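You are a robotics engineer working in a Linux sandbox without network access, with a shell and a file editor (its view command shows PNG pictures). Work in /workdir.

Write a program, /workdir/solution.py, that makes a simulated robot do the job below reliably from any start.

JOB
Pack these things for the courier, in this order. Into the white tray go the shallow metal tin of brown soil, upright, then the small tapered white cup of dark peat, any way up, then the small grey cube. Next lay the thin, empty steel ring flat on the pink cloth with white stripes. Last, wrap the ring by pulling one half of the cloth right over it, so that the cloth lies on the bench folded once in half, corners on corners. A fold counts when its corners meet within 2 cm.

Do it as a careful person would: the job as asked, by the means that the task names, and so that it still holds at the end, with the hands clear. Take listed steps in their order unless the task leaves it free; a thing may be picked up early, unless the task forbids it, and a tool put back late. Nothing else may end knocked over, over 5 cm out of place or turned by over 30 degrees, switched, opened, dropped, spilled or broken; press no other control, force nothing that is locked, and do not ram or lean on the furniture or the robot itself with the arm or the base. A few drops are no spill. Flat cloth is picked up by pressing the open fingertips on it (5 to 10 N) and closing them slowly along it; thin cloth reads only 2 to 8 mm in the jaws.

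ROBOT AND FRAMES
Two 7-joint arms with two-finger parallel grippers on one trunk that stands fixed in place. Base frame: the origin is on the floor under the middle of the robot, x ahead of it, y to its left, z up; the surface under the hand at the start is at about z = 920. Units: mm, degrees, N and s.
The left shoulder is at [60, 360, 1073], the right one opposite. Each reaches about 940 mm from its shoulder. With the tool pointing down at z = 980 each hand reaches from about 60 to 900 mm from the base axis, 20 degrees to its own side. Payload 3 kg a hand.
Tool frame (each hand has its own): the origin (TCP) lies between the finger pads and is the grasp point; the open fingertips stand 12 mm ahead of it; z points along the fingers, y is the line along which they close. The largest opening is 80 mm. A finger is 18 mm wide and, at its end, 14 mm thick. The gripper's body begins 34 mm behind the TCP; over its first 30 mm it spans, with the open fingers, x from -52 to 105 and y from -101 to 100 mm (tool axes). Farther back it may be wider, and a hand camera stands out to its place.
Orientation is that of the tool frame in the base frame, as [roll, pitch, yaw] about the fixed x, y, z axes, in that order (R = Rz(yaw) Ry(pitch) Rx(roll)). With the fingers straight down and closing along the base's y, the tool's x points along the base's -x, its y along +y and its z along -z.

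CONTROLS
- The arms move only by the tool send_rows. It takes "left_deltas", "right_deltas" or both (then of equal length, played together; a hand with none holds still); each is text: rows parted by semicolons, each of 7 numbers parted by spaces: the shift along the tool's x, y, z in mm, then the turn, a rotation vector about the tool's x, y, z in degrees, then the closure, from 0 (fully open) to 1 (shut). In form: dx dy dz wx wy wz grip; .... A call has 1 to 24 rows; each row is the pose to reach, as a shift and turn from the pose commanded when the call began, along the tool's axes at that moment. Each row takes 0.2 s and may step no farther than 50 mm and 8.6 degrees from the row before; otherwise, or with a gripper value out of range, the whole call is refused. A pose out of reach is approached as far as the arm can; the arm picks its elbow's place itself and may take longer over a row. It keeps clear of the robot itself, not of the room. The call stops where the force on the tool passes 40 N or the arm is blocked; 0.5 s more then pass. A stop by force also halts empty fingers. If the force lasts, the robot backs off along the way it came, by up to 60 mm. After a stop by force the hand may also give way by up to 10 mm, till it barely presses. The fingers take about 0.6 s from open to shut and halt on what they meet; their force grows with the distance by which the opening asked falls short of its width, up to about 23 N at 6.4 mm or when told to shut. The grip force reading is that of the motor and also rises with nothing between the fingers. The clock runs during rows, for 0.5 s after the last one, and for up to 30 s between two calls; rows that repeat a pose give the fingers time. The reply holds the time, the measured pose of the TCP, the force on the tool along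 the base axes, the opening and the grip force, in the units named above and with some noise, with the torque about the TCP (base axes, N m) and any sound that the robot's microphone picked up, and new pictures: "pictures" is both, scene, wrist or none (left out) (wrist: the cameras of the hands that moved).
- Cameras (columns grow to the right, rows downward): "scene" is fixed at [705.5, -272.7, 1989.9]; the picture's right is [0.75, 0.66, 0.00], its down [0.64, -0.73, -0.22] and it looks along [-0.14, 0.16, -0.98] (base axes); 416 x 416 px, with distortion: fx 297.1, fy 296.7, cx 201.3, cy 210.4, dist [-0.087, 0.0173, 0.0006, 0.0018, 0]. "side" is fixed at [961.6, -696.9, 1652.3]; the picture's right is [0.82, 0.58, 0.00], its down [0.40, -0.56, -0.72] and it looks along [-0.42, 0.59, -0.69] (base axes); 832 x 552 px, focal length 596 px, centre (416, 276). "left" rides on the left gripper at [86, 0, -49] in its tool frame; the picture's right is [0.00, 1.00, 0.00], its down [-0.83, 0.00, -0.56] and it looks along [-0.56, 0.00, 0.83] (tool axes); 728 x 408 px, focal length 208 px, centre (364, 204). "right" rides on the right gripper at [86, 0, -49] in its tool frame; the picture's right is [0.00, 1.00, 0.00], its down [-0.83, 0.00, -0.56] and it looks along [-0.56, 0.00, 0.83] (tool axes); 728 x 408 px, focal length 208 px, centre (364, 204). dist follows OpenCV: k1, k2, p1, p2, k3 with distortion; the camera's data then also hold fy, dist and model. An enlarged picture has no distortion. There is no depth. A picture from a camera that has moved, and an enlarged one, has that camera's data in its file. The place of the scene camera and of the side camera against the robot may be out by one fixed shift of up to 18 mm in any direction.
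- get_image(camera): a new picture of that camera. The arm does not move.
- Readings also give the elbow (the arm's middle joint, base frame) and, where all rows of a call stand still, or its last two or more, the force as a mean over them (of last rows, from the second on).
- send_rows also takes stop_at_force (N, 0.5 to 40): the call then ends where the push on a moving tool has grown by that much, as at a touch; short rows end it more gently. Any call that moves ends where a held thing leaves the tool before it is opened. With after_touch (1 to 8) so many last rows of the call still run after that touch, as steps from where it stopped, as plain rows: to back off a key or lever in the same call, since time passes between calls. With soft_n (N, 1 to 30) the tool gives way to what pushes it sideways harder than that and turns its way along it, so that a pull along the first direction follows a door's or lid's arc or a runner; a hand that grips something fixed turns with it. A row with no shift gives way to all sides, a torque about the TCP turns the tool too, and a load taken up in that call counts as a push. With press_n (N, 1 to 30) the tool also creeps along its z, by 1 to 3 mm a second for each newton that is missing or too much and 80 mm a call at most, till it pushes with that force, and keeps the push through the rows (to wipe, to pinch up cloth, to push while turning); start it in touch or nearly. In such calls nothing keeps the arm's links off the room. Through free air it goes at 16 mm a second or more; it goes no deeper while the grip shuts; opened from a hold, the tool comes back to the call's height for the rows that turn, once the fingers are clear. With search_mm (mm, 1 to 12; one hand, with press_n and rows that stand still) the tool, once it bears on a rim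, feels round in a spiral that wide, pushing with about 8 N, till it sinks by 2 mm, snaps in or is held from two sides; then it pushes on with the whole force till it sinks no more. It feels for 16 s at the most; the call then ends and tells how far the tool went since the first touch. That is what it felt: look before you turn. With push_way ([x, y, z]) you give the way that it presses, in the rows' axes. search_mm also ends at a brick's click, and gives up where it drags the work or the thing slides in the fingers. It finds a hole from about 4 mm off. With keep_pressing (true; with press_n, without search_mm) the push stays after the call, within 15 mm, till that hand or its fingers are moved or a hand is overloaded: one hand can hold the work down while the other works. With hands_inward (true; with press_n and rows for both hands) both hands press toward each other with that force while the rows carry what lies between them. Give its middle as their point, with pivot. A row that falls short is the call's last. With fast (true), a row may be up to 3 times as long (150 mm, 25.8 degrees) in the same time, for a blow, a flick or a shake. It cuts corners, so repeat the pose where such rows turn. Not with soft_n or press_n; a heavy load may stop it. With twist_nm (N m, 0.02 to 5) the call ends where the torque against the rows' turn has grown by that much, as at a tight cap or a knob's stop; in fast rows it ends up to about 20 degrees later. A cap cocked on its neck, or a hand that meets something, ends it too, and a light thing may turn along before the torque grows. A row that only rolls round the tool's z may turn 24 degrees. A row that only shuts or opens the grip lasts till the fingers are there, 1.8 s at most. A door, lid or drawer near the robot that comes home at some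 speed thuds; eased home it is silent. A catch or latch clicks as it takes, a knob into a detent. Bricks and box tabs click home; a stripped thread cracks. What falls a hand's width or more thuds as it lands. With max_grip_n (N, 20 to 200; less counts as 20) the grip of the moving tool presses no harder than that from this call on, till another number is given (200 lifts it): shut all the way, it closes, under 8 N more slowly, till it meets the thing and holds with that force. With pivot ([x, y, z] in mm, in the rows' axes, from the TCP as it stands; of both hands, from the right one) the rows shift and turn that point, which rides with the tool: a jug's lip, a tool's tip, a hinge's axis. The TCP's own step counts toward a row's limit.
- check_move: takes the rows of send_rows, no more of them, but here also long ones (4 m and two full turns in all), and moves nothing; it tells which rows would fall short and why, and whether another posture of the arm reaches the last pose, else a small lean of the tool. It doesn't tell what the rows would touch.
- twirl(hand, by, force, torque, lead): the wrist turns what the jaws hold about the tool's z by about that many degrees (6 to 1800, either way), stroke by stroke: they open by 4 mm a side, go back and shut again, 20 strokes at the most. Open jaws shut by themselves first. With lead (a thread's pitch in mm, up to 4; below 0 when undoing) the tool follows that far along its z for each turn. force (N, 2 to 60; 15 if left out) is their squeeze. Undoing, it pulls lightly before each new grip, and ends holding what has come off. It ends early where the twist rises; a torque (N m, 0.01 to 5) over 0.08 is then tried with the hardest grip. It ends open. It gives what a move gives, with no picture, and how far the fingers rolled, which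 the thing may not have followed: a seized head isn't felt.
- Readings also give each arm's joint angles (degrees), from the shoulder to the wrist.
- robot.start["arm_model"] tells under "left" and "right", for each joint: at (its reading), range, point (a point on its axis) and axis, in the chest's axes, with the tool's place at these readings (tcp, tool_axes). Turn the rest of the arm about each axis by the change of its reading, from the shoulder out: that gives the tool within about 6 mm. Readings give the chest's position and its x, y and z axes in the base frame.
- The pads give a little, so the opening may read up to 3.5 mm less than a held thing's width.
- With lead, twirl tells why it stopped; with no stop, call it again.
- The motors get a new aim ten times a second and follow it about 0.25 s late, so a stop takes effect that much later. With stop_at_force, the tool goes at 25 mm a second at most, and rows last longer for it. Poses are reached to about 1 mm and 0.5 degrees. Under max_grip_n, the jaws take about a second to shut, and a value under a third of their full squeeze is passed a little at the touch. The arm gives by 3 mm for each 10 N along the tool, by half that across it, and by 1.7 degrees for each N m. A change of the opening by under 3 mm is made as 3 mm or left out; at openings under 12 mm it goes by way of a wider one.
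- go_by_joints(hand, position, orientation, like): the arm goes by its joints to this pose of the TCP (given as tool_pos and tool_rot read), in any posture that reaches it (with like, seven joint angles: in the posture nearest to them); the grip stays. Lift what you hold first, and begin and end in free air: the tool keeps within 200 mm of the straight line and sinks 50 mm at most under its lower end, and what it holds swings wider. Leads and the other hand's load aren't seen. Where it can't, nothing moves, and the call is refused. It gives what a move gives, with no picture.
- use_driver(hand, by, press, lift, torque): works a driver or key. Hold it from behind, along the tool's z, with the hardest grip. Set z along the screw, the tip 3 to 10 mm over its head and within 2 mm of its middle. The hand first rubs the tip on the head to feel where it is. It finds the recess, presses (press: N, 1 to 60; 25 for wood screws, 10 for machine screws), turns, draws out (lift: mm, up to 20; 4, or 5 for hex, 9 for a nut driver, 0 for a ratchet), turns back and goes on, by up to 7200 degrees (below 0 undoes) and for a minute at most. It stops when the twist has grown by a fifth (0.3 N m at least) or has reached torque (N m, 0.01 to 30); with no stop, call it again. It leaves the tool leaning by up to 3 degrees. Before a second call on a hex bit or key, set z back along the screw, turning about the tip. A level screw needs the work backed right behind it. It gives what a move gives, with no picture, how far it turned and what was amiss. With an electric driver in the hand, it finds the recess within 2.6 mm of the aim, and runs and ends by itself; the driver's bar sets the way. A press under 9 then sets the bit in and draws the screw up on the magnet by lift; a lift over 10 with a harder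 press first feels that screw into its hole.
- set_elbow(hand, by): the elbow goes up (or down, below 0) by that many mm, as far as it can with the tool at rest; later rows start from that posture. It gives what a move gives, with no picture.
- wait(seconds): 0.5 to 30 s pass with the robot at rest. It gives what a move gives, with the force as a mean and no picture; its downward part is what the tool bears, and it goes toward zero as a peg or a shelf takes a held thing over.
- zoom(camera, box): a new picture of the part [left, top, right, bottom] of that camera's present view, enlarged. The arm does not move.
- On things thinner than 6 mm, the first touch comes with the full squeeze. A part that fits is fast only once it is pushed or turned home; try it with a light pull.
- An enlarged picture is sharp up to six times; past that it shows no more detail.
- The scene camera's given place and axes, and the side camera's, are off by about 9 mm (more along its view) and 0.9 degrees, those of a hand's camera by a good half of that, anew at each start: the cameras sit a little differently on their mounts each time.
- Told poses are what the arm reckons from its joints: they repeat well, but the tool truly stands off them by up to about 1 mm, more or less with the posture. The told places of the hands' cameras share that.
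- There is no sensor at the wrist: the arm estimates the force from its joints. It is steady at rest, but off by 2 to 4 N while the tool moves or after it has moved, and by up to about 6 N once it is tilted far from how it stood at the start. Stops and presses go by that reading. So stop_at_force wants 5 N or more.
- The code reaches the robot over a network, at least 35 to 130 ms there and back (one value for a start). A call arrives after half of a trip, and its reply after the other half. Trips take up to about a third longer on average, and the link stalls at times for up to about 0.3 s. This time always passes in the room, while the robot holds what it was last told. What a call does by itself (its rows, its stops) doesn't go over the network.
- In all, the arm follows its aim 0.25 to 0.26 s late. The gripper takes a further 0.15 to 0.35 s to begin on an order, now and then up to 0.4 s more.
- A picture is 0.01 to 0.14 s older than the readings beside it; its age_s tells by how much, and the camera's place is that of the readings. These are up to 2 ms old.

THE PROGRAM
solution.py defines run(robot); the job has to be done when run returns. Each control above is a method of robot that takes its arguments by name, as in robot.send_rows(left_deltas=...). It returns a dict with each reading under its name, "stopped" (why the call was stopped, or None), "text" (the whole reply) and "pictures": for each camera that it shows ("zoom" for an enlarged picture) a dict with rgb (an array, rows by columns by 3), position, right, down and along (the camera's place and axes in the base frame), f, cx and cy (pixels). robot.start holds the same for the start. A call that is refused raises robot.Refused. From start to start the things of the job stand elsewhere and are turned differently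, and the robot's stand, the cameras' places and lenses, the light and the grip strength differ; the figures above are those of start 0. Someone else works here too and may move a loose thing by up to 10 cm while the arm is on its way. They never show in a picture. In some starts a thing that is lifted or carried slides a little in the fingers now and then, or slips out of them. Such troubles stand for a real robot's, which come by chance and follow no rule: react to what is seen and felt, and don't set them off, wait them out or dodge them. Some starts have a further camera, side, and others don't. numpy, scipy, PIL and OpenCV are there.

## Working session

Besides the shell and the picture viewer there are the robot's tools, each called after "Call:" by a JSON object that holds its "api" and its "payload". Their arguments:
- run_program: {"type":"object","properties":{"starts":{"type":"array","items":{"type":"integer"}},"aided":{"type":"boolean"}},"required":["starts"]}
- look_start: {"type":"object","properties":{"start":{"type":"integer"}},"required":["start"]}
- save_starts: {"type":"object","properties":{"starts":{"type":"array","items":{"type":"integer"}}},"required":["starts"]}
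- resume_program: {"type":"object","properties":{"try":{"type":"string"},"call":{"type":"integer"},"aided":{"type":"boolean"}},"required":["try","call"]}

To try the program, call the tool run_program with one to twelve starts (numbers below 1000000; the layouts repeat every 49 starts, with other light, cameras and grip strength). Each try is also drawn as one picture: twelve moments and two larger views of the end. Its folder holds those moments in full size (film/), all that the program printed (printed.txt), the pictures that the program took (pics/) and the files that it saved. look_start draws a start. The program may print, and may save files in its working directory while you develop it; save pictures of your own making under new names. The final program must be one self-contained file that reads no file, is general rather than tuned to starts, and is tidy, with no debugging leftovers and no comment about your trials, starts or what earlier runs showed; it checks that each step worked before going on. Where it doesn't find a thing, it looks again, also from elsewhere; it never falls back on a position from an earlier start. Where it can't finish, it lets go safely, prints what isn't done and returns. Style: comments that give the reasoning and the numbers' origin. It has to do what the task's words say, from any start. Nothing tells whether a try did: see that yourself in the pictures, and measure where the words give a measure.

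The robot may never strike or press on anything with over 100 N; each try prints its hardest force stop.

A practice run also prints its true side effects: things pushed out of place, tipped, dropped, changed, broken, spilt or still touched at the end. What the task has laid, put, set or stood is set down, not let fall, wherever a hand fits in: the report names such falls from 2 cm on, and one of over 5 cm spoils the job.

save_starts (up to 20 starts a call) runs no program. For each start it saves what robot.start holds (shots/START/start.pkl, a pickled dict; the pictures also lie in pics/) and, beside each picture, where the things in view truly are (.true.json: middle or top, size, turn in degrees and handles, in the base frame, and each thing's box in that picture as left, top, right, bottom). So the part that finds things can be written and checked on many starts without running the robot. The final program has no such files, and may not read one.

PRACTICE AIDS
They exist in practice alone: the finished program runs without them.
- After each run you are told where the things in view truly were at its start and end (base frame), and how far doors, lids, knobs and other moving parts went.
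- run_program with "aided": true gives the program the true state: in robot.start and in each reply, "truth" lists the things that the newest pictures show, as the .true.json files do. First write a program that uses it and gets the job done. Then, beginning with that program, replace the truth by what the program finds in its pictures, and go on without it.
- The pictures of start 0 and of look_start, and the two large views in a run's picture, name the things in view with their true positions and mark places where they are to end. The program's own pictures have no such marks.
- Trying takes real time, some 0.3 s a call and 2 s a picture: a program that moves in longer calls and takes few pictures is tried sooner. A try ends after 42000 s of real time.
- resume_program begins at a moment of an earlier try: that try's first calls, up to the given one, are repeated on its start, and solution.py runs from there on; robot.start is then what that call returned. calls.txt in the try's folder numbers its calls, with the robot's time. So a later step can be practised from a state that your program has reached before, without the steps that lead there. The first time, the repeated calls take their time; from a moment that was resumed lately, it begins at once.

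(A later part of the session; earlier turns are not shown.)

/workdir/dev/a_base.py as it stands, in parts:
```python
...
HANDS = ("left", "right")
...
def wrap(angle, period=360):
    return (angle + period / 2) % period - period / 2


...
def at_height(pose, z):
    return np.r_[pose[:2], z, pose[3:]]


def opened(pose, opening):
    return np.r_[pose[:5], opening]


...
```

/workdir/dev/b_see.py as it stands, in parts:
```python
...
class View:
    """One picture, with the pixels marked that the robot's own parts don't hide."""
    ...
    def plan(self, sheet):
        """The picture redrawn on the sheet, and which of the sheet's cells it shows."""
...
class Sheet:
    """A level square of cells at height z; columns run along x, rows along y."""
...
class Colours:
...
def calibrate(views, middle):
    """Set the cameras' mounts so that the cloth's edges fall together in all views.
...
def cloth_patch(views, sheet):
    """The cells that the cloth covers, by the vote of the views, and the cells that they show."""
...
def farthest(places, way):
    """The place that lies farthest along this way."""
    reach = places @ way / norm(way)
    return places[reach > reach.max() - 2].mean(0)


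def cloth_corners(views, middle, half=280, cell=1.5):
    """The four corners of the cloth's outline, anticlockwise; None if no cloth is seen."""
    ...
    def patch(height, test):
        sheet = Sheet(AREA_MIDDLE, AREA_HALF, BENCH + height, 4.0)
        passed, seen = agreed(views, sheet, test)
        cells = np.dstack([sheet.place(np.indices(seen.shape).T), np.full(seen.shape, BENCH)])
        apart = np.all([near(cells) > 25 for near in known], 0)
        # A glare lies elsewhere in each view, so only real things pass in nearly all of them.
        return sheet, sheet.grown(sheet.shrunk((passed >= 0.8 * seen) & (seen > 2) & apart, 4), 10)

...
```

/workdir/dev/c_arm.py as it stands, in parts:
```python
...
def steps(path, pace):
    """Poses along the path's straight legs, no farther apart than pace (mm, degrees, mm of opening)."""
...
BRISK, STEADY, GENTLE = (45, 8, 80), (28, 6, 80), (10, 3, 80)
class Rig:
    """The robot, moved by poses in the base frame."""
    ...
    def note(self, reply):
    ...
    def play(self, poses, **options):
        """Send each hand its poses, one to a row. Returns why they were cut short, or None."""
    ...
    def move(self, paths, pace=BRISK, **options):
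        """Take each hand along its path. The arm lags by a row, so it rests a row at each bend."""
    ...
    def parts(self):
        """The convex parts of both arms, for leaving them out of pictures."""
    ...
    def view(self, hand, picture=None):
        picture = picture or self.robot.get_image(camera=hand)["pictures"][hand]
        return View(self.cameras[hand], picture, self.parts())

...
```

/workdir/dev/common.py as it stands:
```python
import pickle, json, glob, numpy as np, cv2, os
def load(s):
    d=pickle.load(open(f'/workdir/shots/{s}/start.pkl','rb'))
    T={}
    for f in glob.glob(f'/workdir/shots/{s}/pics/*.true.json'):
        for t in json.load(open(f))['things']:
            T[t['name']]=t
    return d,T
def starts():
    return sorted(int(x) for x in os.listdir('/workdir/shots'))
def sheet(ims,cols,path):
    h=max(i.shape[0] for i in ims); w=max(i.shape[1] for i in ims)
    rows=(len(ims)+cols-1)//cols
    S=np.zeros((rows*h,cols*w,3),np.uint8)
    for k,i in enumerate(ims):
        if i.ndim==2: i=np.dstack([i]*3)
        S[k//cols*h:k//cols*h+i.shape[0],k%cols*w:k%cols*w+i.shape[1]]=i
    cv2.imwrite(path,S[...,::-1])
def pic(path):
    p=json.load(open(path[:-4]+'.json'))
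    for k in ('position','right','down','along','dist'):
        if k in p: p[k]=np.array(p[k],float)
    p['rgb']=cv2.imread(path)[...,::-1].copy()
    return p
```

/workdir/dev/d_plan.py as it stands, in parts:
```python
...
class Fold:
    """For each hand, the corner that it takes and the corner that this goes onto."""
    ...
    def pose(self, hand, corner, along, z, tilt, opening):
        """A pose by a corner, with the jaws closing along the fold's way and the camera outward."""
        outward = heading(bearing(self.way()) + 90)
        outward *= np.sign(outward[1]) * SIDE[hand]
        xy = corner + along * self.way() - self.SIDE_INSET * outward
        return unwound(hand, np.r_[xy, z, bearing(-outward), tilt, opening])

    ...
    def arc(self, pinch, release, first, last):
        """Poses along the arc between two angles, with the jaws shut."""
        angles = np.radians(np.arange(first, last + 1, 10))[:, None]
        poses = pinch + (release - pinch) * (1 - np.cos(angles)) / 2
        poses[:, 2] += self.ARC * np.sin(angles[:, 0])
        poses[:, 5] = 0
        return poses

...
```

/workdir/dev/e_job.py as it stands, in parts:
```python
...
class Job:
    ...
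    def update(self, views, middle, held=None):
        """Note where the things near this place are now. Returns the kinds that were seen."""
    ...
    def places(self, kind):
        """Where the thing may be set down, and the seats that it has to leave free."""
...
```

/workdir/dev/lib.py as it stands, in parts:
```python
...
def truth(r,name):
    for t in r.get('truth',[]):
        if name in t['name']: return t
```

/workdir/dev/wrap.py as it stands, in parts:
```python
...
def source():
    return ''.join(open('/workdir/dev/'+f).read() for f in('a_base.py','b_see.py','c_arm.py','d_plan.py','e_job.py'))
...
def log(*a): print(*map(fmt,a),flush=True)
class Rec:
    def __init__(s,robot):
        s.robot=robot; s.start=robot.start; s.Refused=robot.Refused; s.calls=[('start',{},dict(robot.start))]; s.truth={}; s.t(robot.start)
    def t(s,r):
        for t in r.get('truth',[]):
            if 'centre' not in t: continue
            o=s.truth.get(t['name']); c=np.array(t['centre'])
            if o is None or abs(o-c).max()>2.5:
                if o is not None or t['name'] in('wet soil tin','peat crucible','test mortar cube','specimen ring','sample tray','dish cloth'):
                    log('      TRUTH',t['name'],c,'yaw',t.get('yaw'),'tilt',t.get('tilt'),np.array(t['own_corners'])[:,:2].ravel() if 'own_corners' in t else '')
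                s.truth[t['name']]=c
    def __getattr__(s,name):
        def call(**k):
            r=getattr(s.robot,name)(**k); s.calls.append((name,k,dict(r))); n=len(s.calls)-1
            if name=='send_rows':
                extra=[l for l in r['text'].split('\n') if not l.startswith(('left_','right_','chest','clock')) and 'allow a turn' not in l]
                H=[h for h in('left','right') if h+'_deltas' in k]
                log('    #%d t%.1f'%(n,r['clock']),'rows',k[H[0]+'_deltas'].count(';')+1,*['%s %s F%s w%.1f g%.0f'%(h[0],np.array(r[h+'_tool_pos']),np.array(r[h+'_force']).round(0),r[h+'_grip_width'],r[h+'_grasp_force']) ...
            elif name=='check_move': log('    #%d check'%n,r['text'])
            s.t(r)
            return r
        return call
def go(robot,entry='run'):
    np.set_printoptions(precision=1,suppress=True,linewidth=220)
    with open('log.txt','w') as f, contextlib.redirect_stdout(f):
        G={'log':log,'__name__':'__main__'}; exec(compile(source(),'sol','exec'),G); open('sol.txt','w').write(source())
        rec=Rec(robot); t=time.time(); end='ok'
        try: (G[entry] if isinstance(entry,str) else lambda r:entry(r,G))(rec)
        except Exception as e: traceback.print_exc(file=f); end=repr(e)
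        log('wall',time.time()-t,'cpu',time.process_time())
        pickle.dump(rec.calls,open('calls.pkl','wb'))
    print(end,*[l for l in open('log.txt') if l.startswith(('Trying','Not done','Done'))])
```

```bash
cd /workdir; cut -c1-190 runs/008_start1/log.txt
```

```text
      TRUTH wet soil tin [386. 203. 934.] yaw 9.00 tilt 0 
      TRUTH sample tray [569. 159. 935.] yaw 4.00 tilt 0 
      TRUTH peat crucible [416. 130. 940.] yaw 168.00 tilt 0 
      TRUTH test mortar cube [422. 290. 945.] yaw -90.00 tilt 0 
      TRUTH specimen ring [817.  20. 930.] yaw -51.00 tilt 0 
      TRUTH dish cloth [ 511. -121.  921.] yaw None tilt None [ 355.   37.  353. -265.  657. -274.  659.   29.]
    #2 t3.9 rows 13 l [ 514.    54.7 1259.5] F[ 0. -0. -2.] w80.0 g0 r [ 524.4 -425.3 1260.2] F[ 0.  1. -2.] w80.0 g0 
    #6 t7.4 rows 12 l [ 387.3  364.7 1270.5] F[ 0. -0.  0.] w80.0 g0 r [ 507.6 -204.6 1259.3] F[-0.  0. -2.] w80.0 g0 
calibrated 0.85 [-1.2 -3.   2.3  0.2  0.1  0.4] [ 0.3  6.4 -3.1  0.3  0.1  0.2] [-13.8 -15.5   2.5   0.2   0.7   0.6]
corners [ 357.4   35.5  354.4 -265.1  655.8 -273.3  659.5   26.6]
Rail(xy=array([370.8, 456.7]), yaw=np.float64(0.04622073042663657))
  found tray [569.  157.1] 3.24 0.62
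  found tin [386.7 202. ] 0.00 0.68
  found cup [416.1 128.4] 0.00 0.68
  found cube [422.7 289. ] 0.00 0.70
  found ring [820.4  17.1] 0.00 0.70
approach tin left [386.7 202.  939.  -80.    0.   76. ]
    #10 t15.1 rows 10 r [ 330.2 -480.7 1220.5] F[-1.  1. -1.] w80.0 g0 
    #11 t18.2 rows 12 l [386.  201.2 993.4] F[-0. -1.  0.] w76.0 g0 
  update tray [568.7 156.9] 3.24 0.65 [-0.3 -0.2]
  update tin [386.7 202.2] 0.00 0.83 [0.  0.2]
  update cup [416.8 128.3] 0.00 0.71 [ 0.6 -0.1]
  update cube [422.4 290.1] -1.30 0.49 [-0.3  1. ]
    #14 t20.3 rows 1 l [386.4 202.1 993.4] F[ 0. -1.  0.] w76.0 g0 
    #15 t23.1 rows 11 l [387.1 202.2 939.1] F[ 1. -0.  0.] w76.0 g0 
    #16 t24.9 rows 1 l [387.1 202.6 938.9] F[ 1. -0.  0.] w60.0 g35 
width 60.00
    #17 t26.7 rows 6 l [386.9 201.7 984.1] F[0. 0. 0.] w60.0 g35 
      TRUTH wet soil tin [387. 202. 979.] yaw 9.00 tilt 1 
put [566.6 123.1 941.  -80.    0.   70. ]
    #18 t29.8 rows 10 l [566.5 123.4 984.1] F[-0. -1. -1.] w60.0 g35 
      TRUTH wet soil tin [566. 124. 979.] yaw 9.00 tilt 0 
  update tray [569.9 156.2] 3.78 0.53 [ 1.2 -0.7]
  update cup [416.2 127.7] 0.00 0.37 [-0.6 -0.6]
  update cube [517.4 188.4] 3.89 0.22 [  95.1 -101.7]
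    #21 t34.4 rows 9 l [567.2 122.8 942.9] F[-0. -0.  1.] w60.0 g35 stopped in row 9 (left hand): the force on the tool changed by as much as was asked; the commanded pose now lies on the ro
      TRUTH wet soil tin [567. 123. 938.] yaw 9.00 tilt 0 
short 2.90
    #22 t35.7 rows 1 l [567.1 122.8 942.9] F[-0. -0.  1.] w70.0 g0 
    #23 t37.9 rows 8 l [ 567.   122.9 1002.9] F[-0.  0. -0.] w70.0 g0 
  update tray [569.6 157.3] 3.78 0.53 [-0.2  1.1]
  update tin [567.6 121.5] 0.00 0.82 [ 1.1 -1.7]
  update cup [415.4 129.6] 0.00 0.60 [-1.4  1.3]
  update cube [515.8 161.9] 2.59 0.26 [  93.4 -128.2]
approach cup left [415.4 129.6 951.  -20.    0.   62. ]
    #26 t42.6 rows 10 l [ 415.3  129.2 1004.4] F[ 0.  1. -1.] w62.0 g0 
  update tray [568.5 157.5] 3.24 0.71 [-1.1  0.2]
  update tin [567.7 122.4] 0.00 0.59 [0.1 1. ]
  update cup [417.2 128.8] 0.00 0.71 [ 1.8 -0.8]
  update cube [422.5 288.5] -1.30 0.55 [ 0.1 -1.6]
    #29 t44.8 rows 1 l [ 417.2  128.8 1004.9] F[-0.  1. -1.] w62.0 g0 
    #30 t47.6 rows 11 l [417.4 128.3 950.9] F[ 0. -0. -0.] w62.0 g0 
    #31 t49.1 rows 1 l [417.5 128.3 950.8] F[ 0.  0. -0.] w43.5 g35 
width 43.50
    #32 t51.0 rows 6 l [416.7 129.1 996. ] F[-0. -1. -1.] w43.3 g35 
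      TRUTH peat crucible [415. 130. 985.] yaw 167.00 tilt 1 
put [541.5 188.6 953.  -65.    0.   56. ]
    #33 t54.2 rows 11 l [542.2 189.8 995.3] F[-1. -0. -2.] w43.3 g35 
      TRUTH peat crucible [541. 191. 985.] yaw 123.00 tilt 1 
  update tray [568.9 158.7] 3.24 0.67 [0.4 1.2]
  update tin [567.4 122.8] 0.00 0.63 [-0.3  0.3]
  update cube [503.5 221.2] 5.19 0.30 [ 80.9 -67.3]
    #36 t58.4 rows 9 l [541.3 188.1 954.6] F[ 0. -1.  1.] w43.2 g35 stopped in row 9 (left hand): the force on the tool changed by as much as was asked; the commanded pose now lies on the ro
      TRUTH peat crucible [540. 190. 944.] yaw 122.00 tilt 1 
short 2.60
    #37 t59.7 rows 1 l [541.3 188.1 954.7] F[ 0. -1.  1.] w56.2 g0 
    #38 t61.9 rows 8 l [ 540.4  188.4 1015. ] F[-1. -1. -0.] w56.2 g0 
  update tray [569.1 159.2] 3.24 0.67 [0.2 0.5]
  update tin [568.4 120.8] 0.00 0.67 [ 1. -2.]
  update cup [541.7 187. ] 0.00 0.81 [ 0.2 -1.6]
  update cube [502.1 219.6] 3.89 0.27 [ 79.5 -68.9]
approach cube left [422.5 288.5 955.  -91.3  10.   66. ]
    #41 t67.2 rows 6 l [ 422.4  287.9 1014.7] F[-1.  0. -1.] w66.2 g0 
  update tray [568.7 157.2] 3.78 0.68 [-0.4 -1.9]
  update tin [568.  122.4] 0.00 0.69 [-0.4  1.6]
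  update cup [540.6 189.6] 0.00 0.68 [-1.1  2.6]
  update cube [422.8 289.6] 1.30 0.75 [0.2 1.1]
    #44 t69.4 rows 2 l [ 422.7  289.3 1014.7] F[-1. -0. -0.] w66.2 g0 
    #45 t72.4 rows 12 l [423.4 289.8 954.8] F[ 0.  1. -1.] w66.2 g0 
    #46 t73.8 rows 1 l [423.2 289.5 955.1] F[-1.  1.  0.] w50.0 g35 
width 50.00
    #47 t75.6 rows 6 l [ 422.9  289.5 1000.4] F[ 0. -0. -4.] w50.0 g35 
      TRUTH test mortar cube [423. 290. 990.] yaw -89.00 tilt 1 
put [616.1 181.8 957.    1.3  10.   60. ]
    #48 t80.4 rows 18 l [ 615.6  180.7 1000.3] F[-0.  1. -4.] w50.0 g35 
      TRUTH test mortar cube [615. 181. 991.] yaw 0.00 tilt 0 
  update tray [569.4 158.3] 3.78 0.48 [0.7 1.1]
  update tin [567.7 122.1] 0.00 0.80 [-0.4 -0.4]
  update cup [540.3 189.2] 0.00 0.76 [-0.4 -0.3]
    #51 t84.2 rows 9 l [615.8 181.8 959. ] F[ 1.  2. -2.] w50.0 g35 stopped in row 9 (left hand): the force on the tool changed by as much as was asked; the commanded pose now lies on the ro
      TRUTH test mortar cube [615. 182. 949.] yaw 1.00 tilt 0 
short 3.00
    #52 t85.5 rows 1 l [615.9 181.8 959.1] F[1. 2. 0.] w60.1 g0 
    #53 t87.8 rows 8 l [ 615.8  181.8 1024.6] F[-0.  0.  0.] w60.1 g0 
  update tray [570.1 157.9] 3.78 0.63 [ 0.7 -0.3]
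  update tin [567.7 122.1] 0.00 0.79 [0. 0.]
  update cup [540.8 189. ] 0.00 0.76 [ 0.6 -0.3]
  update cube [617.7 181.4] 1.30 0.58 [ 1.6 -0.3]
approach ring left [ 820.4   17.1  939.1 -160.    30.    80. ]
    #56 t94.8 rows 24 l [821.3  16.5 985.1] F[-1.  1.  0.] w80.0 g0 
  update tray [695.3 214.3] 91.69 0.21 [125.2  56.4]
  update ring [817.2  18.5] 0.00 0.86 [-3.3  1.4]
    #59 t97.6 rows 2 l [816.5  18.5 986.2] F[-1.  0.  0.] w80.0 g0 
    #60 t100.2 rows 10 l [816.6  18.4 938.8] F[-1.  1. -0.] w80.0 g0 
    #61 t101.7 rows 1 l [816.6  18.5 938.8] F[-1.  1. -0.] w58.7 g34 
width 58.70
    #62 t103.6 rows 6 l [817.7  18.8 984.4] F[-1.  1. -0.] w58.7 g35 
      TRUTH specimen ring [819.  19. 976.] yaw -48.00 tilt 0 
put [ 441.8 -117.2  941.1 -160.    30.    74. ]
    #63 t107.8 rows 18 l [ 441.9 -117.2  981.3] F[-0.  1. -0.] w58.7 g34 
      TRUTH specimen ring [ 444. -117.  972.] yaw -48.00 tilt 0 
  update tray [568.7 156.1] 3.78 0.18 [-1.5 -1.9]
cloth [[0.1, -0.2], None, [0.2, 0.4], [0.6, -11.0]]
    #66 t112.1 rows 9 l [ 441.6 -117.8  939.9] F[-0.  1.  1.] w58.7 g35 
      TRUTH specimen ring [ 444. -117.  931.] yaw -48.00 tilt 0 
short -0.24
    #67 t113.4 rows 1 l [ 441.6 -117.7  940. ] F[-0.  1.  1.] w73.7 g0 
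    #68 t115.4 rows 7 l [ 441.5 -117.8  995.2] F[-1. -0.  0.] w73.7 g0 
  update tray [573.1 102.3] 4.85 0.18 [  3.  -55.6]
  update ring [ 444.5 -118.9] 0.00 0.60 [ 2.7 -1.7]
fold Fold(source={'left': array([659.5,  26.6]), 'right': array([ 655.8, -273.3])}, target={'left': array([357.4,  35.5]), 'right': array([ 354.4, -265.1])}) {'left': (array([641. ,   7.1, 9
    #71 t120.5 rows 12 l [ 640.7    7.6 1010.4] F[-0. -1.  1.] w27.7 g0 
    #72 t123.5 rows 12 r [ 638.  -252.9 1009.1] F[-3.  1. -1.] w27.9 g0 
cloth [[0.1, -0.2], [0.5, 1.7], [-1.4, -1.9], [-1.1, 0.8]]
    #76 t125.4 rows 4 l [640.8   6.8 937.9] F[-0. -0.  1.] w27.7 g0 r [ 639.1 -253.1  938.4] F[-1. -1. -2.] w27.9 g0 
    #77 t127.5 rows 7 l [641.1   6.4 933.7] F[-1.  0.  6.] w27.8 g0 r [ 639.4 -252.9  933.9] F[-3. -0.  7.] w28.1 g0 
    #78 t133.7 rows 10 l [640.9   6.1 933.7] F[-2. -1.  7.] w2.0 g35 r [ 639.6 -252.7  933.8] F[-1.  1.  7.] w1.9 g35 
      TRUTH specimen ring [ 454. -118.  931.] yaw -48.00 tilt 0 
      TRUTH dish cloth [ 521. -122.  921.] yaw None tilt None [ 369.   37.  367. -266.  648. -273.  650.   28.]
    #79 t136.1 rows 9 l [ 515.1   10.3 1041. ] F[ 0. -2. -1.] w2.0 g35 r [ 513.4 -250.8 1040.2] F[-0.  2. -2.] w1.9 g35 
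      TRUTH dish cloth [ 482. -121.  952.] yaw None tilt None [ 367.   36.  366. -267.  520. -270.  521.   32.]
widths [2.0, 1.9]
target left [357.4  35.5] [368.6  34.3]
target right [ 354.4 -265.1] [ 367.1 -264.4]
    #83 t139.0 rows 9 l [401.   13.2 946.4] F[-1. -1.  0.] w2.0 g35 r [ 399.9 -245.9  945.5] F[-2.  1. -1.] w1.9 g35 
      TRUTH dish cloth [ 439. -119.  927.] yaw None tilt None [ 367.   36.  366. -267.  407. -265.  407.   35.]
widths [2.0, 1.9]
    #87 t141.4 rows 5 l [400.9  13.2 945.9] F[-1. -1. -0.] w32.0 g0 r [ 400.1 -245.7  945.7] F[-2. -0. -2.] w31.9 g0 
    #88 t143.6 rows 8 l [ 400.9   13.7 1080.2] F[-1.  0. -1.] w32.0 g0 r [ 400.5 -246.6 1079.8] F[-2.  1. -2.] w31.9 g0 
      TRUTH dish cloth [ 436. -119.  925.] yaw None tilt None [ 367.   36.  366. -267.  357. -260.  372.   34.]
folded [ 369.6   56.4  362.8 -260.6  502.1 -274.3  511.3   25.7]
wall 1090.35 cpu 25.95
```

View /workdir/runs/008_start1/film.png

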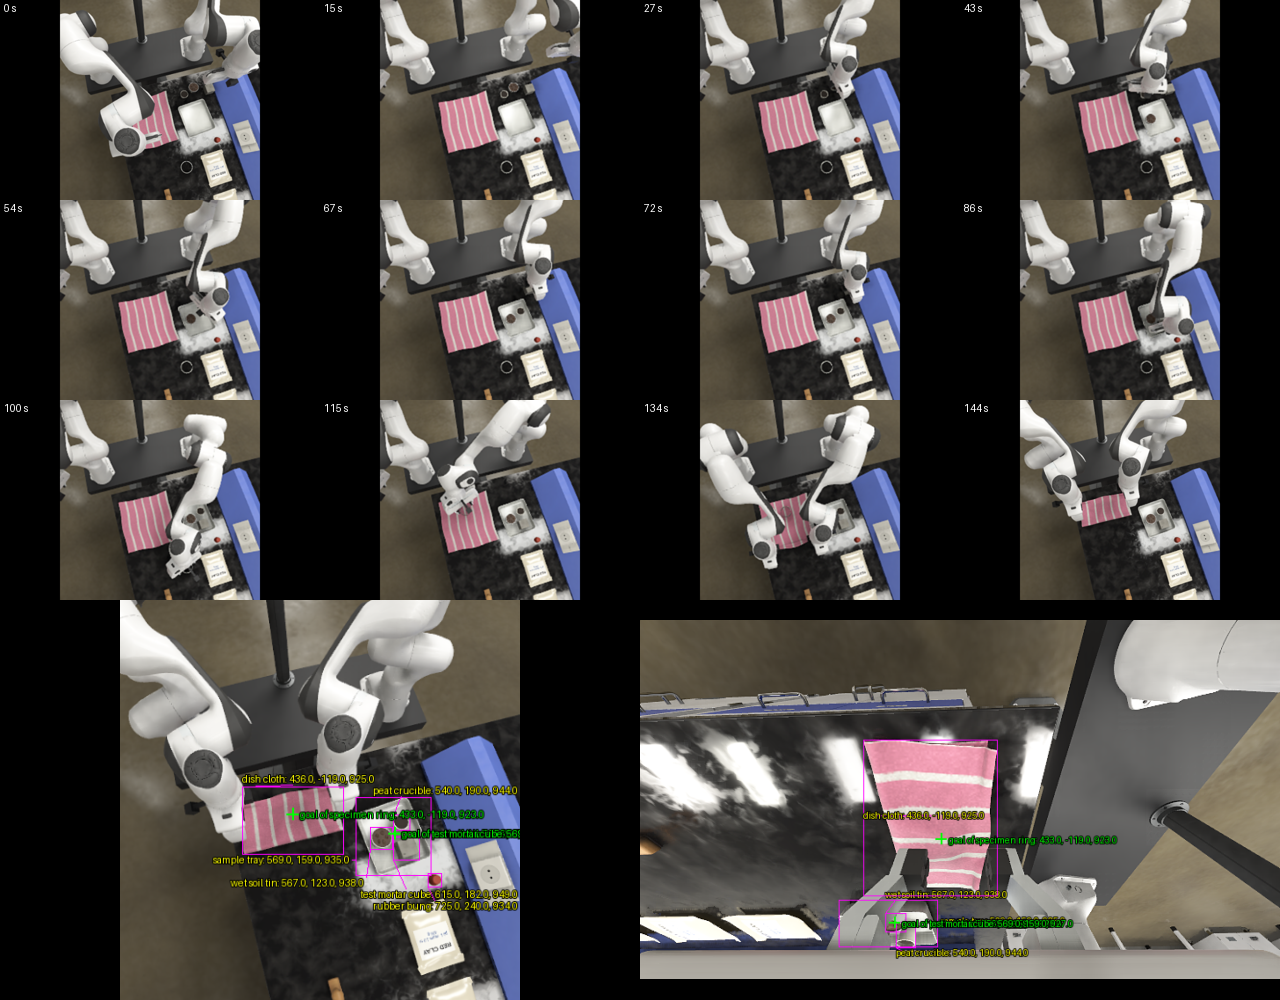

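```bash
cd /workdir
mkdir -p data/runs; cp runs/008_start1/calls.pkl data/runs/008_1.pkl; ls runs/008_start1 runs/008_start1/pics | tail -40; cd dev; python - <<'E'
from common import *
C=pickle.load(open('../data/runs/008_1.pkl','rb'))
ims=[]
for n in (80,81,84,85,89,90):
    p=list(C[n][2]['pictures'].values())[0]; ims.append(p['rgb'])
sheet(ims,2,'../view/a.png')
E
```

```text
067_left.json
067_left.png
068_zoom.json
068_zoom.png
071_left.json
071_left.png
072_zoom.json
072_zoom.png
080_left.json
080_left.png
081_zoom.json
081_zoom.png
086_left.json
086_left.png
087_zoom.json
087_zoom.png
091_left.json
091_left.png
092_right.json
092_right.png
093_zoom.json
093_zoom.png
099_left.json
099_left.png
100_right.json
100_right.png
101_zoom.json
101_zoom.png
103_left.json
103_left.png
104_right.json
104_right.png
105_zoom.json
105_zoom.png
109_left.json
109_left.png
110_right.json
110_right.png
111_zoom.json
111_zoom.png
```

View /workdir/view/a.png

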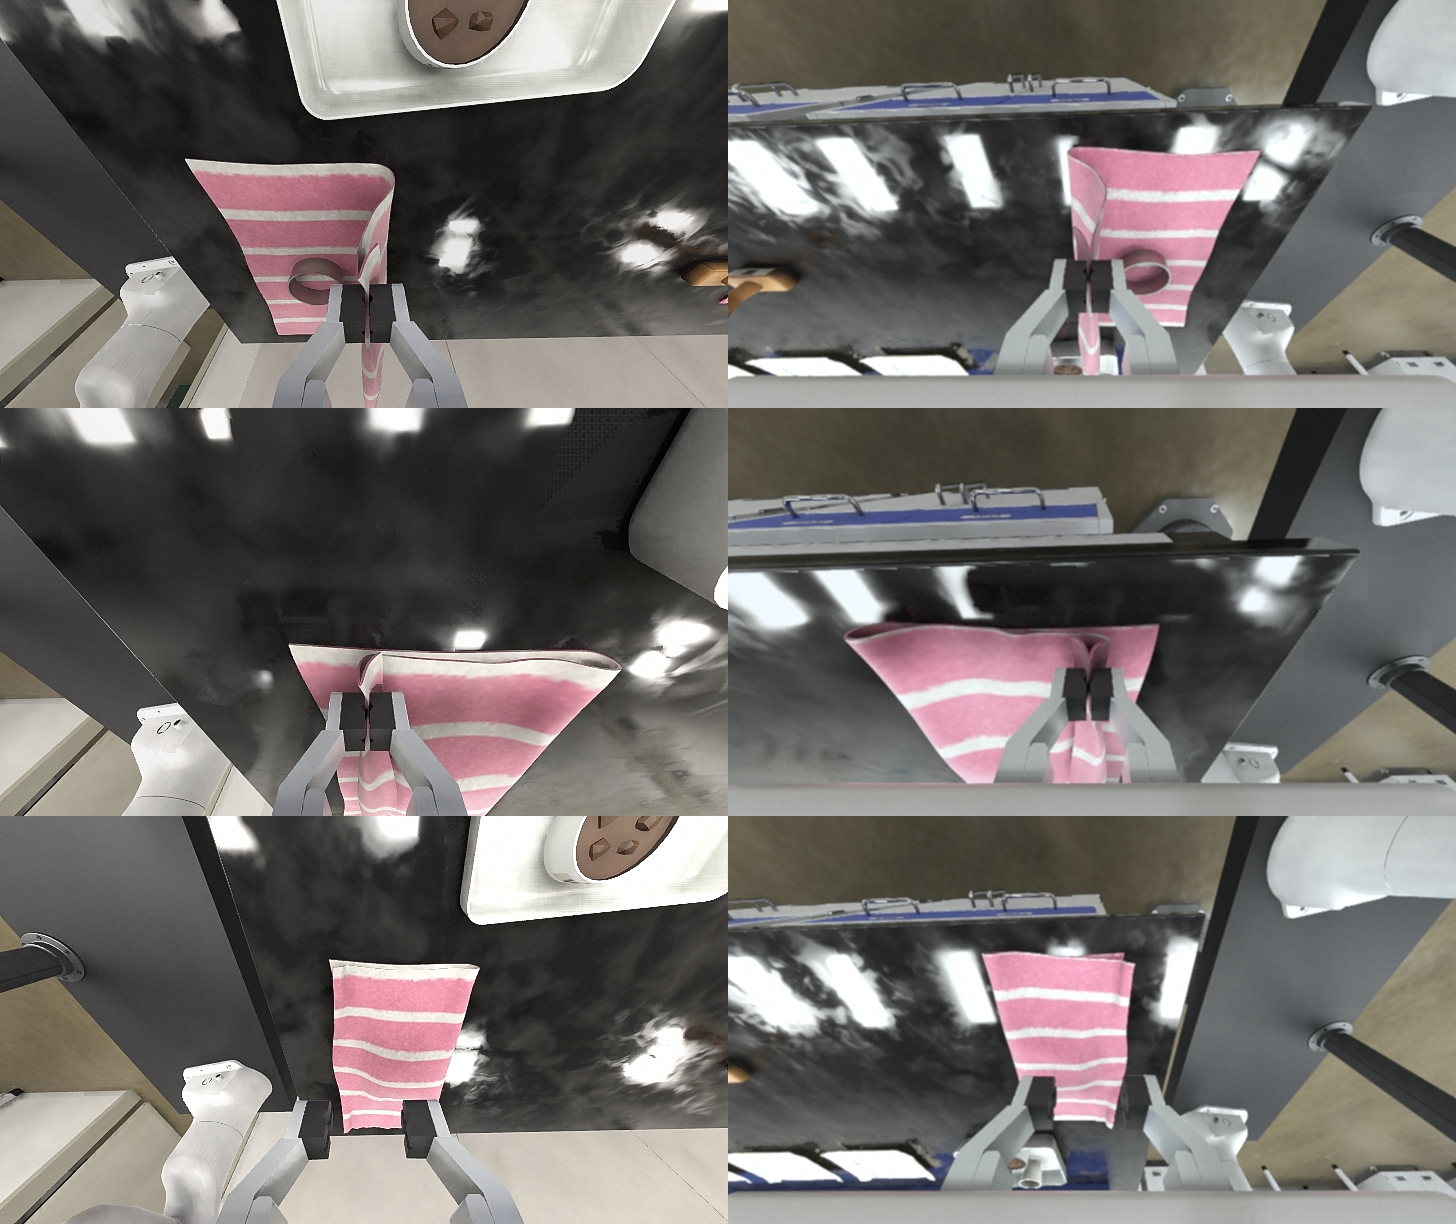

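```bash
cd /workdir; ls runs; grep -h "VARIANT\|RESULT" runs/*/log.txt runs/*/printed.txt 2>/dev/null | cut -c1-150; tail -32 runs/008_start1/calls.txt | cut -c1-150; cd dev; python - <<'E'
from common import *
C=pickle.load(open('../data/runs/008_1.pkl','rb'))
for n in range(83,92):
    for t in C[n][2].get('truth',[]):
        if 'own_corners' in t: print(n,C[n][0],C[n][2].get('clock'),t['own_corners'],t['top_z'])
print(C[21][2]['stopped']); print(C[21][2]['text'])
E
```

```text
003_start1
004_start1
004_start39
005_start1
005_start13
005_start6
005_start7
006_start0
006_start16
006_start28
006_start32
006_start34
006_start39
006_start5
006_start6
007_start34
008_start1
VARIANT 36 18 20 -90 90 0 20 -25 12 1
RESULT [-23.  -3.   7.] [-26.   0.   7.]
VARIANT 24 18 20 -90 90 0 0 -20 12 1
RESULT [-24.  -1.   4.] [-33.   2.   6.]
VARIANT 30 8 20 -90 90 0 20 -20 12 1
RESULT [-7. -7. 10.] [-19.   2.  11.]
VARIANT 36 8 36 0 0 -15 20 -5 12 1
RESULT [ 60. -26.  11.] [201. 130.   0.]
VARIANT 40 36 20 -90 90 0 0 -10 12 1
RESULT [ 7. -4.  3.] [-6. -1.  2.]
VARIANT 40 15 30 0 0 0 0 -10 12 1
RESULT [304.  -8.   0.] [304.  -9.   0.]
60 100.2 s send_rows
61 101.7 s send_rows
62 103.6 s send_rows
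63 107.8 s send_rows
64 108.0 s get_image
65 108.1 s zoom
66 112.1 s send_rows
67 113.4 s send_rows
68 115.4 s send_rows
69 115.5 s get_image
70 115.7 s zoom
71 120.5 s send_rows
72 123.5 s send_rows
73 123.6 s get_image
74 123.8 s get_image
75 123.9 s zoom
76 125.4 s send_rows
77 127.5 s send_rows
78 133.7 s send_rows
79 136.1 s send_rows
80 136.2 s get_image
81 136.3 s get_image
82 136.5 s zoom
83 139.0 s send_rows
84 139.1 s get_image
85 139.2 s get_image
86 139.3 s zoom
87 141.4 s send_rows
88 143.6 s send_rows
89 143.7 s get_image
90 143.9 s get_image
91 144.0 s zoom
83 send_rows 139.0 [[367.0, 36.0, 921.0], [366.0, -267.0, 921.0], [407.0, -265.0, 926.0], [407.0, 35.0, 926.0]] 943.0
84 get_image None [[367.0, 36.0, 921.0], [366.0, -267.0, 921.0], [407.0, -265.0, 926.0], [408.0, 36.0, 926.0]] 943.0
85 get_image None [[367.0, 36.0, 921.0], [366.0, -267.0, 921.0], [407.0, -265.0, 926.0], [407.0, 35.0, 926.0]] 943.0
86 zoom None [[367.0, 36.0, 921.0], [366.0, -267.0, 921.0], [407.0, -265.0, 926.0], [407.0, 35.0, 926.0]] 943.0
87 send_rows 141.4 [[367.0, 36.0, 921.0], [366.0, -267.0, 921.0], [409.0, -253.0, 946.0], [389.0, 32.0, 941.0]] 947.0
88 send_rows 143.6 [[367.0, 36.0, 921.0], [366.0, -267.0, 921.0], [357.0, -260.0, 935.0], [372.0, 34.0, 936.0]] 943.0
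89 get_image None [[367.0, 36.0, 921.0], [366.0, -267.0, 921.0], [357.0, -260.0, 935.0], [372.0, 34.0, 936.0]] 943.0
90 get_image None [[367.0, 36.0, 921.0], [366.0, -267.0, 921.0], [357.0, -260.0, 935.0], [372.0, 34.0, 936.0]] 943.0
91 zoom None [[367.0, 36.0, 921.0], [366.0, -267.0, 921.0], [357.0, -260.0, 935.0], [372.0, 34.0, 936.0]] 943.0
stopped in row 9 (left hand): the force on the tool changed by as much as was asked; the commanded pose now lies on the row's line, as far along as the tool got
clock: 34.4
left_tool_pos: [567.2, 122.8, 942.9]
left_tool_rot: [179.9, 0.2, 99.9]
left_force: [-0.3, -0.2, 0.8]
left_torque: [0.14, -0.07, -0.07]
left_grip_width: 60.0
left_grasp_force: 35.0
left_joint angles: [25.5, 11.4, -0.4, 124.2, 0.3, 44.3, -55.2]
left_elbow: [190.0, 298.9, 1366.0]
right_tool_pos: [330.5, -480.2, 1220.5]
right_tool_rot: [180.0, -10.1, -135.1]
right_force: [-1.2, 0.5, -1.8]
right_torque: [-0.02, -0.15, -0.01]
right_grip_width: 80.0
right_grasp_force: 0.1
right_joint angles: [0.8, -45.6, -11.8, 135.0, -16.5, 96.2, -52.9]
right_elbow: [-109.0, -378.9, 1351.9]
left joints allow a turn about the tool's z of: [160.0, -180.0]
chest position: [-0.0, 0.1, 1073.0]
chest axes: [[1.0, 0.0, 0.0], [0.0, 1.0, 0.0], [0.0, 0.0, 1.0]]
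stopped in row 9 (left hand): the force on the tool changed by as much as was asked; the commanded pose now lies on the row's line, as far along as the tool got
```

```bash
cd /workdir/dev; python - <<'E'
s=open('wrap.py').read()
s=s.replace('''    def __init__(s,robot):
        s.robot=robot; s.start=robot.start; s.Refused=robot.Refused; s.calls=[('start',{},dict(robot.start))]; s.truth={}; s.t(robot.start)''','''    def __init__(s,robot,replay=None):
        s.old=pickle.load(open(replay[0],'rb'))[:replay[1]+1] if replay else []
        s.robot=robot; s.start=s.old[0][2] if replay else robot.start; s.Refused=robot.Refused; s.calls=[('start',{},dict(s.start))]; s.truth={}; s.t(s.start)''')
s=s.replace('''            r=getattr(s.robot,name)(**k); s.calls.append''','''            if len(s.calls)<len(s.old):
                assert s.old[len(s.calls)][0]==name,(len(s.calls),name,s.old[len(s.calls)][0]); r=s.old[len(s.calls)][2]
            else:
                if len(s.calls)==len(s.old): log('=== LIVE')
                r=getattr(s.robot,name)(**k)
            s.calls.append''')
s=s.replace("r['stopped'] or '',*extra)","(r['stopped'] or '')[:70],*[e for e in extra if e!=r['stopped']])")
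s=s.replace("def go(robot,entry='run'):","def go(robot,entry='run',replay=None):").replace("rec=Rec(robot);","rec=Rec(robot,replay);")
s=s.replace("o=s.truth.get(t['name']); c=np.array(t['centre'])","o=s.truth.get(t['name']); c=np.array(t.get('own_corners',t['centre'])).ravel()")
s=s.replace("""log('      TRUTH',t['name'],c,'yaw',t.get('yaw'),'tilt',t.get('tilt'),np.array(t['own_corners'])[:,:2].ravel() if 'own_corners' in t else '')""","""log('      TRUTH',t['name'],c,*(['yaw %s tilt %s'%(t.get('yaw'),t.get('tilt'))] if 'yaw' in t else []))""")
open('wrap.py','w').write(s)
E
cat > x_rel.py <<'E'
# release experiments from the top of the arc (run 008, call 79)
import pickle, numpy as np
def entry(variant):
    def run(robot,G):
        globals().update({k:v for k,v in G.items() if not k.startswith('__') and k!='run'})
        C=pickle.load(open('/workdir/data/runs/008_1.pkl','rb'))
        class R: start=C[0][2]
        rig=Rig(R); rig.robot=robot
        for h in HANDS: rig.pose[h][5]=0
        rig.note(robot.start)
        fold=Fold({'left':np.array([659.5,26.6]),'right':np.array([655.8,-273.3])},{'left':np.array([367.,36]),'right':np.array([366.,-267])})
        way=Fold(fold.source,{'left':np.array([357.4,35.5]),'right':np.array([354.4,-265.1])}).way(); fold.way=lambda:way
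        def P(h,along,z,op): return fold.pose(h,fold.target[h],along,z,0,op)
        def down(along,z):
            rig.play({h:steps([rig.pose[h],*fold.arc(fold.pose(h,fold.source[h],18,934,0,0),P(h,along[h],z[h],0),100,180)],STEADY) for h in HANDS})
        def show(tag):
            r=robot.get_image(camera='scene')
            K=np.array([t for t in r['truth'] if 'own_corners' in t][0]['own_corners'])
            log('RESULT',tag,K[3]-K[0],K[2]-K[1])
        variant(rig,P,down,show,robot)
    return run
def both(x): return {h:x for h in('left','right')}
def v1(rig,P,down,show,robot):
    down(both(-33),both(945))
    rig.move({h:[opened(rig.pose[h],32)] for h in HANDS},(10,3,8))
    rig.move({h:[at_height(rig.pose[h],1000)] for h in HANDS},(20,3,8)); show('lifted')
    robot.wait(seconds=2); show('waited')
    rig.move({h:[P(h,-14,975,10),P(h,-14,940,10)] for h in HANDS},(20,3,30))
    rig.play({h:np.tile(rig.pose[h],(4,1)) for h in HANDS},press_n=5); show('pressed')
    rig.move({h:[at_height(rig.pose[h],1000)] for h in HANDS},(20,3,8)); show('after press')
    robot.get_image(camera='left')
E
cat > ../solution.py <<'E'
import sys; sys.path.insert(0,'/workdir/dev')
import wrap, x_rel
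def run(robot):
    wrap.go(robot,x_rel.entry(x_rel.v1))
E
```

```text
(no output)
```

Call:
{"api": "resume_program", "payload": {"try": "008_start1", "call": 79, "aided": true}}

```text
start 1: the program ran to its end; ended at 151 s after 12 calls; force stops 0; side effects: none; picture: runs/009_start1/film.png
truly, at the start (base frame, mm): wet soil tin middle [386.0, 203.0, 934.0], turned 9.0 degrees; sample tray middle [569.0, 159.0, 935.0], turned 4.0 degrees; peat crucible middle [416.0, 130.0, 940.0], turned 168.0 degrees; test mortar cube middle [422.0, 290.0, 945.0], turned -90.0 degrees; specimen ring middle [817.0, 20.0, 930.0], turned -51.0 degrees; dish cloth middle [511.0, -121.0, 921.0], its own corners [[355.0, 37.0, 921.0], [353.0, -265.0, 921.0], [657.0, -274.0, 921.0], [659.0, 29.0, 921.0]], 100% lying open; island right side top [600.0, -50.0, 920.0], turned -90.0 degrees; rubber stamp middle [930.0, -120.0, 959.0], turned 0.0 degrees; rubber bung middle [725.0, 240.0, 934.0], turned -90.0 degrees
truly, at the end (base frame, mm): wet soil tin middle [567.0, 123.0, 938.0], turned 9.0 degrees; sample tray middle [569.0, 159.0, 935.0], turned 4.0 degrees; peat crucible middle [540.0, 190.0, 944.0], turned 122.0 degrees; test mortar cube middle [615.0, 182.0, 949.0], turned 1.0 degrees; specimen ring middle [453.0, -118.0, 931.0], turned -48.0 degrees; dish cloth middle [435.0, -119.0, 925.0], its own corners [[367.0, 36.0, 921.0], [366.0, -266.0, 921.0], [350.0, -258.0, 923.0], [368.0, 36.0, 924.0]], 52% lying open; island right side top [600.0, -50.0, 920.0], turned -90.0 degrees; rubber bung middle [725.0, 240.0, 934.0], turned -90.0 degrees; core cabinet left drawer middle [532.0, -130.0, 613.0], slid to 0.0 (shut 0.0, open 360.0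)
truly, parts that move: core cabinet left drawer slides from 0 (shut) to 360 (open) mm: 0 at the start, 0 to 0 on the way, 0 at the end
ok
```

```bash
cd /workdir; cut -c1-200 runs/$(ls runs | tail -1)/log.txt
```

```text
      TRUTH wet soil tin [567. 123. 938.] yaw 9.0 tilt 0
      TRUTH sample tray [569. 159. 935.] yaw 4.0 tilt 0
      TRUTH peat crucible [540. 190. 944.] yaw 122.0 tilt 0
      TRUTH test mortar cube [615. 182. 949.] yaw 1.0 tilt 0
      TRUTH specimen ring [ 453. -118.  931.] yaw -48.0 tilt 0
      TRUTH dish cloth [ 367.   36.  921.  366. -267.  921.  520. -270. 1019.  521.   32. 1020.]
    #1 t139.1 rows 9 l [399.2  14.8 946.4] F[-2. -4.  0.] w2.0 g34 r [ 398.5 -247.4  946. ] F[-1.  2. -1.] w1.9 g35 
      TRUTH dish cloth [ 367.   36.  921.  366. -267.  921.  406. -266.  926.  405.   36.  926.]
    #2 t141.2 rows 5 l [399.4  15.2 945.9] F[-1. -1. -0.] w32.0 g0 r [ 398.7 -248.4  945.9] F[-2.  1. -2.] w31.9 g0 
      TRUTH dish cloth [ 367.   36.  921.  366. -266.  921.  405. -254.  941.  388.   35.  939.]
    #3 t142.6 rows 4 l [ 399.4   15.1 1000.6] F[-1. -1. -1.] w32.0 g0 r [ 399.3 -248.  1000. ] F[-2. -1. -2.] w31.9 g0 
      TRUTH dish cloth [ 367.   36.  921.  366. -266.  921.  354. -259.  934.  373.   36.  937.]
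RESULT lifted [ 6.  0. 16.] [-12.   7.  13.]
RESULT waited [ 6.  0. 16.] [-12.   7.  13.]
    #7 t147.3 rows 6 l [380.3  15.9 939.5] F[-0. -1.  0.] w10.0 g0 r [ 380.5 -247.9  939.7] F[-2.  0. -2.] w9.8 g0 
      TRUTH dish cloth [ 367.   37.  921.  366. -266.  921.  351. -259.  923.  371.   36.  925.]
    #8 t148.7 rows 4 l [380.4  15.3 934.6] F[-1.  0.  7.] w10.0 g0 r [ 380.8 -247.3  935.1] F[-3. -1.  4.] w9.8 g0 
RESULT pressed [ 2. -1.  3.] [-15.   8.   0.]
    #10 t150.4 rows 5 l [380.1  16.  998.1] F[ 0. -1. -0.] w10.0 g0 r [ 380.1 -247.7  997.7] F[-0.  1. -2.] w9.8 g0 
      TRUTH dish cloth [ 367.   36.  921.  366. -266.  921.  350. -258.  923.  368.   36.  924.]
RESULT after press [1. 0. 3.] [-16.   8.   2.]
wall 280.67 cpu 1.73
```

```bash
cd /workdir/dev
cat >> x_rel.py <<'E'
def v2(rig,P,down,show,robot):
    down(both(-36),both(939)); show('down')
    rig.move({h:[opened(rig.pose[h],30)] for h in HANDS},(10,3,8)); show('open')
    rig.move({h:[P(h,10,941,30)] for h in HANDS},(10,3,8)); show('swept')
    rig.play({h:np.tile(rig.pose[h],(4,1)) for h in HANDS},press_n=5); show('pressed')
    rig.move({h:[at_height(rig.pose[h],980)] for h in HANDS},(20,3,8)); show('after press')
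E
sed -i 's/x_rel.v1/x_rel.v2/' ../solution.py
```

```text
(no output)
```

Call:
{"api": "resume_program", "payload": {"try": "008_start1", "call": 79, "aided": true}}

```text
start 1: the program ran to its end; ended at 147 s after 10 calls; force stops 0; side effects: none; picture: runs/010_start1/film.png
truly, at the start (base frame, mm): wet soil tin middle [386.0, 203.0, 934.0], turned 9.0 degrees; sample tray middle [569.0, 159.0, 935.0], turned 4.0 degrees; peat crucible middle [416.0, 130.0, 940.0], turned 168.0 degrees; test mortar cube middle [422.0, 290.0, 945.0], turned -90.0 degrees; specimen ring middle [817.0, 20.0, 930.0], turned -51.0 degrees; dish cloth middle [511.0, -121.0, 921.0], its own corners [[355.0, 37.0, 921.0], [353.0, -265.0, 921.0], [657.0, -274.0, 921.0], [659.0, 29.0, 921.0]], 100% lying open; island right side top [600.0, -50.0, 920.0], turned -90.0 degrees; rubber stamp middle [930.0, -120.0, 959.0], turned 0.0 degrees; rubber bung middle [725.0, 240.0, 934.0], turned -90.0 degrees
truly, at the end (base frame, mm): wet soil tin middle [567.0, 123.0, 938.0], turned 9.0 degrees; sample tray middle [569.0, 159.0, 935.0], turned 4.0 degrees; peat crucible middle [540.0, 190.0, 944.0], turned 122.0 degrees; test mortar cube middle [615.0, 182.0, 949.0], turned 1.0 degrees; specimen ring middle [453.0, -118.0, 931.0], turned -48.0 degrees; dish cloth middle [439.0, -119.0, 925.0], its own corners [[368.0, 37.0, 921.0], [364.0, -265.0, 921.0], [356.0, -258.0, 925.0], [374.0, 35.0, 928.0]], 50% lying open; island right side top [600.0, -50.0, 920.0], turned -90.0 degrees; core cabinet left drawer middle [532.0, -130.0, 613.0], slid to 0.0 (shut 0.0, open 360.0); rubber bung middle [725.0, 240.0, 934.0], turned -90.0 degrees
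truly, parts that move: core cabinet left drawer slides from 0 (shut) to 360 (open) mm: 0 at the start, 0 to 0 on the way, 0 at the end
ok
```

```bash
cd /workdir; tail -n +7 runs/$(ls runs | tail -1)/log.txt | cut -c1-200
```

```text
    #1 t139.2 rows 9 l [401.9  14.3 940.8] F[-1. -4.  1.] w2.0 g34 r [ 402.  -247.8  939.6] F[-1.  2. -1.] w1.9 g35 
      TRUTH dish cloth [ 368.   36.  921.  365. -266.  921.  411. -266.  924.  411.   36.  924.]
RESULT down [44.  0.  3.] [47.  0.  3.]
    #3 t141.3 rows 5 l [401.7  15.2 939.9] F[-1. -1.  0.] w30.0 g0 r [ 402.5 -247.9  939.6] F[-2.  1. -1.] w29.9 g0 
      TRUTH dish cloth [ 369.   37.  921.  364. -264.  921.  410. -256.  940.  392.   34.  940.]
RESULT open [25. -3. 19.] [46.  8. 19.]
    #5 t143.3 rows 6 l [356.9  15.9 941.5] F[-1.  0. -1.] w30.0 g0 r [ 356.2 -246.9  941.1] F[ 0.  1. -2.] w29.9 g0 
      TRUTH dish cloth [ 369.   37.  921.  364. -265.  921.  358. -258.  929.  374.   35.  928.]
RESULT swept [ 5. -2.  7.] [-6.  7.  8.]
    #7 t144.8 rows 4 l [357.4  16.3 934.7] F[-2.  1.  5.] w29.9 g0 r [ 356.9 -246.5  934.6] F[-1.  0.  6.] w30.0 g0 
      TRUTH dish cloth [ 369.   37.  921.  365. -264.  921.  358. -257.  926.  373.   34.  926.]
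RESULT pressed [ 4. -3.  5.] [-7.  7.  5.]
    #9 t146.4 rows 4 l [357.1  16.5 977.9] F[-1.  0. -1.] w30.0 g0 r [ 356.4 -247.2  977.1] F[-0.  0. -3.] w29.9 g0 
RESULT after press [ 6. -2.  7.] [-8.  7.  4.]
wall 161.92 cpu 1.11
```

```bash
cd /workdir/dev; cat > replay.py <<'E'
"""Offline: rebuild calibrated views for each picture of a recorded run."""
import pickle, numpy as np, cv2, wrap
from common import sheet
G={'log':lambda *a:None,'__name__':'__main__'}; exec(wrap.source(),G); globals().update({k:v for k,v in G.items() if k not in('wrap','__name__')}); wrapa=G['wrap']
np.set_printoptions(precision=1,suppress=True,linewidth=200)
def views_of(path):
    C=pickle.load(open(path,'rb'))
    class R: start=C[0][2]
    rig=Rig(R); V={}
    first=[rig.view(h,C[0][2]['pictures'][h]) for h in HANDS]
    for n,(name,k,r) in enumerate(C):
        if 'left_tool_pos' in r: rig.note(r)
        if name=='get_image' and k['camera'] in HANDS: V[n]=rig.view(k['camera'],r['pictures'][k['camera']])
        if name=='zoom': V[n]=View(rig.cameras[k['camera']],r['pictures']['zoom'],rig.parts())
        if n==9:
            S=first+list(V.values()); calibrate(S,cloth_corners(S,AREA_MIDDLE,AREA_HALF,3).mean(0))
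    return C,V
def up(im): return np.ascontiguousarray(im.transpose(1,0,2)[::-1,::-1] if im.ndim==3 else im.T[::-1,::-1])
E
python - <<'E'
from replay import *
C,V=views_of('../data/runs/008_1.pkl')
ims=[]
for n,y in ((84,30),(85,-270),(89,30),(90,-270)):
    for z in (922,927):
        sh=Sheet([440,y],110,z,0.5); patch,seen=cloth_patch([V[n]],sh); P=sh.places(patch)
        edge=P[abs(P[:,1]-y)<25]
        print(n,z,'crease',farthest(P,np.array([1,np.sign(y)])),'max x near side',np.percentile(edge[:,0],99.8),'corner',farthest(P,np.array([-1,np.sign(y)])))
    im,shown=V[n].plan(sh); im[~shown]//=3; im[cv2.morphologyEx(patch.astype(np.uint8),cv2.MORPH_GRADIENT,np.ones((2,2)))>0]=(0,255,0); ims.append(up(im))
sheet(ims,4,'../view/a.png')
E
```

```text
84 922 crease [527.5   8.8] max x near side 528.5 corner [426.4  25.3]
84 927 crease [518.   16.3] max x near side 520.0 corner [423.8  31.2]
85 922 crease [ 520.3 -261.6] max x near side 521.5 corner [ 368.7 -264.5]
85 927 crease [ 512.2 -265.6] max x near side 513.5 corner [ 370.7 -268.5]
89 922 crease [515.9  18.9] max x near side 517.0 corner [369.3  27.7]
89 927 crease [513.5  21.3] max x near side 514.0 corner [370.3  29.6]
90 922 crease [ 509.3 -269.5] max x near side 511.0 corner [ 360.7 -259.4]
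90 927 crease [ 506.7 -270.6] max x near side 508.5 corner [ 361.8 -261.5]
```

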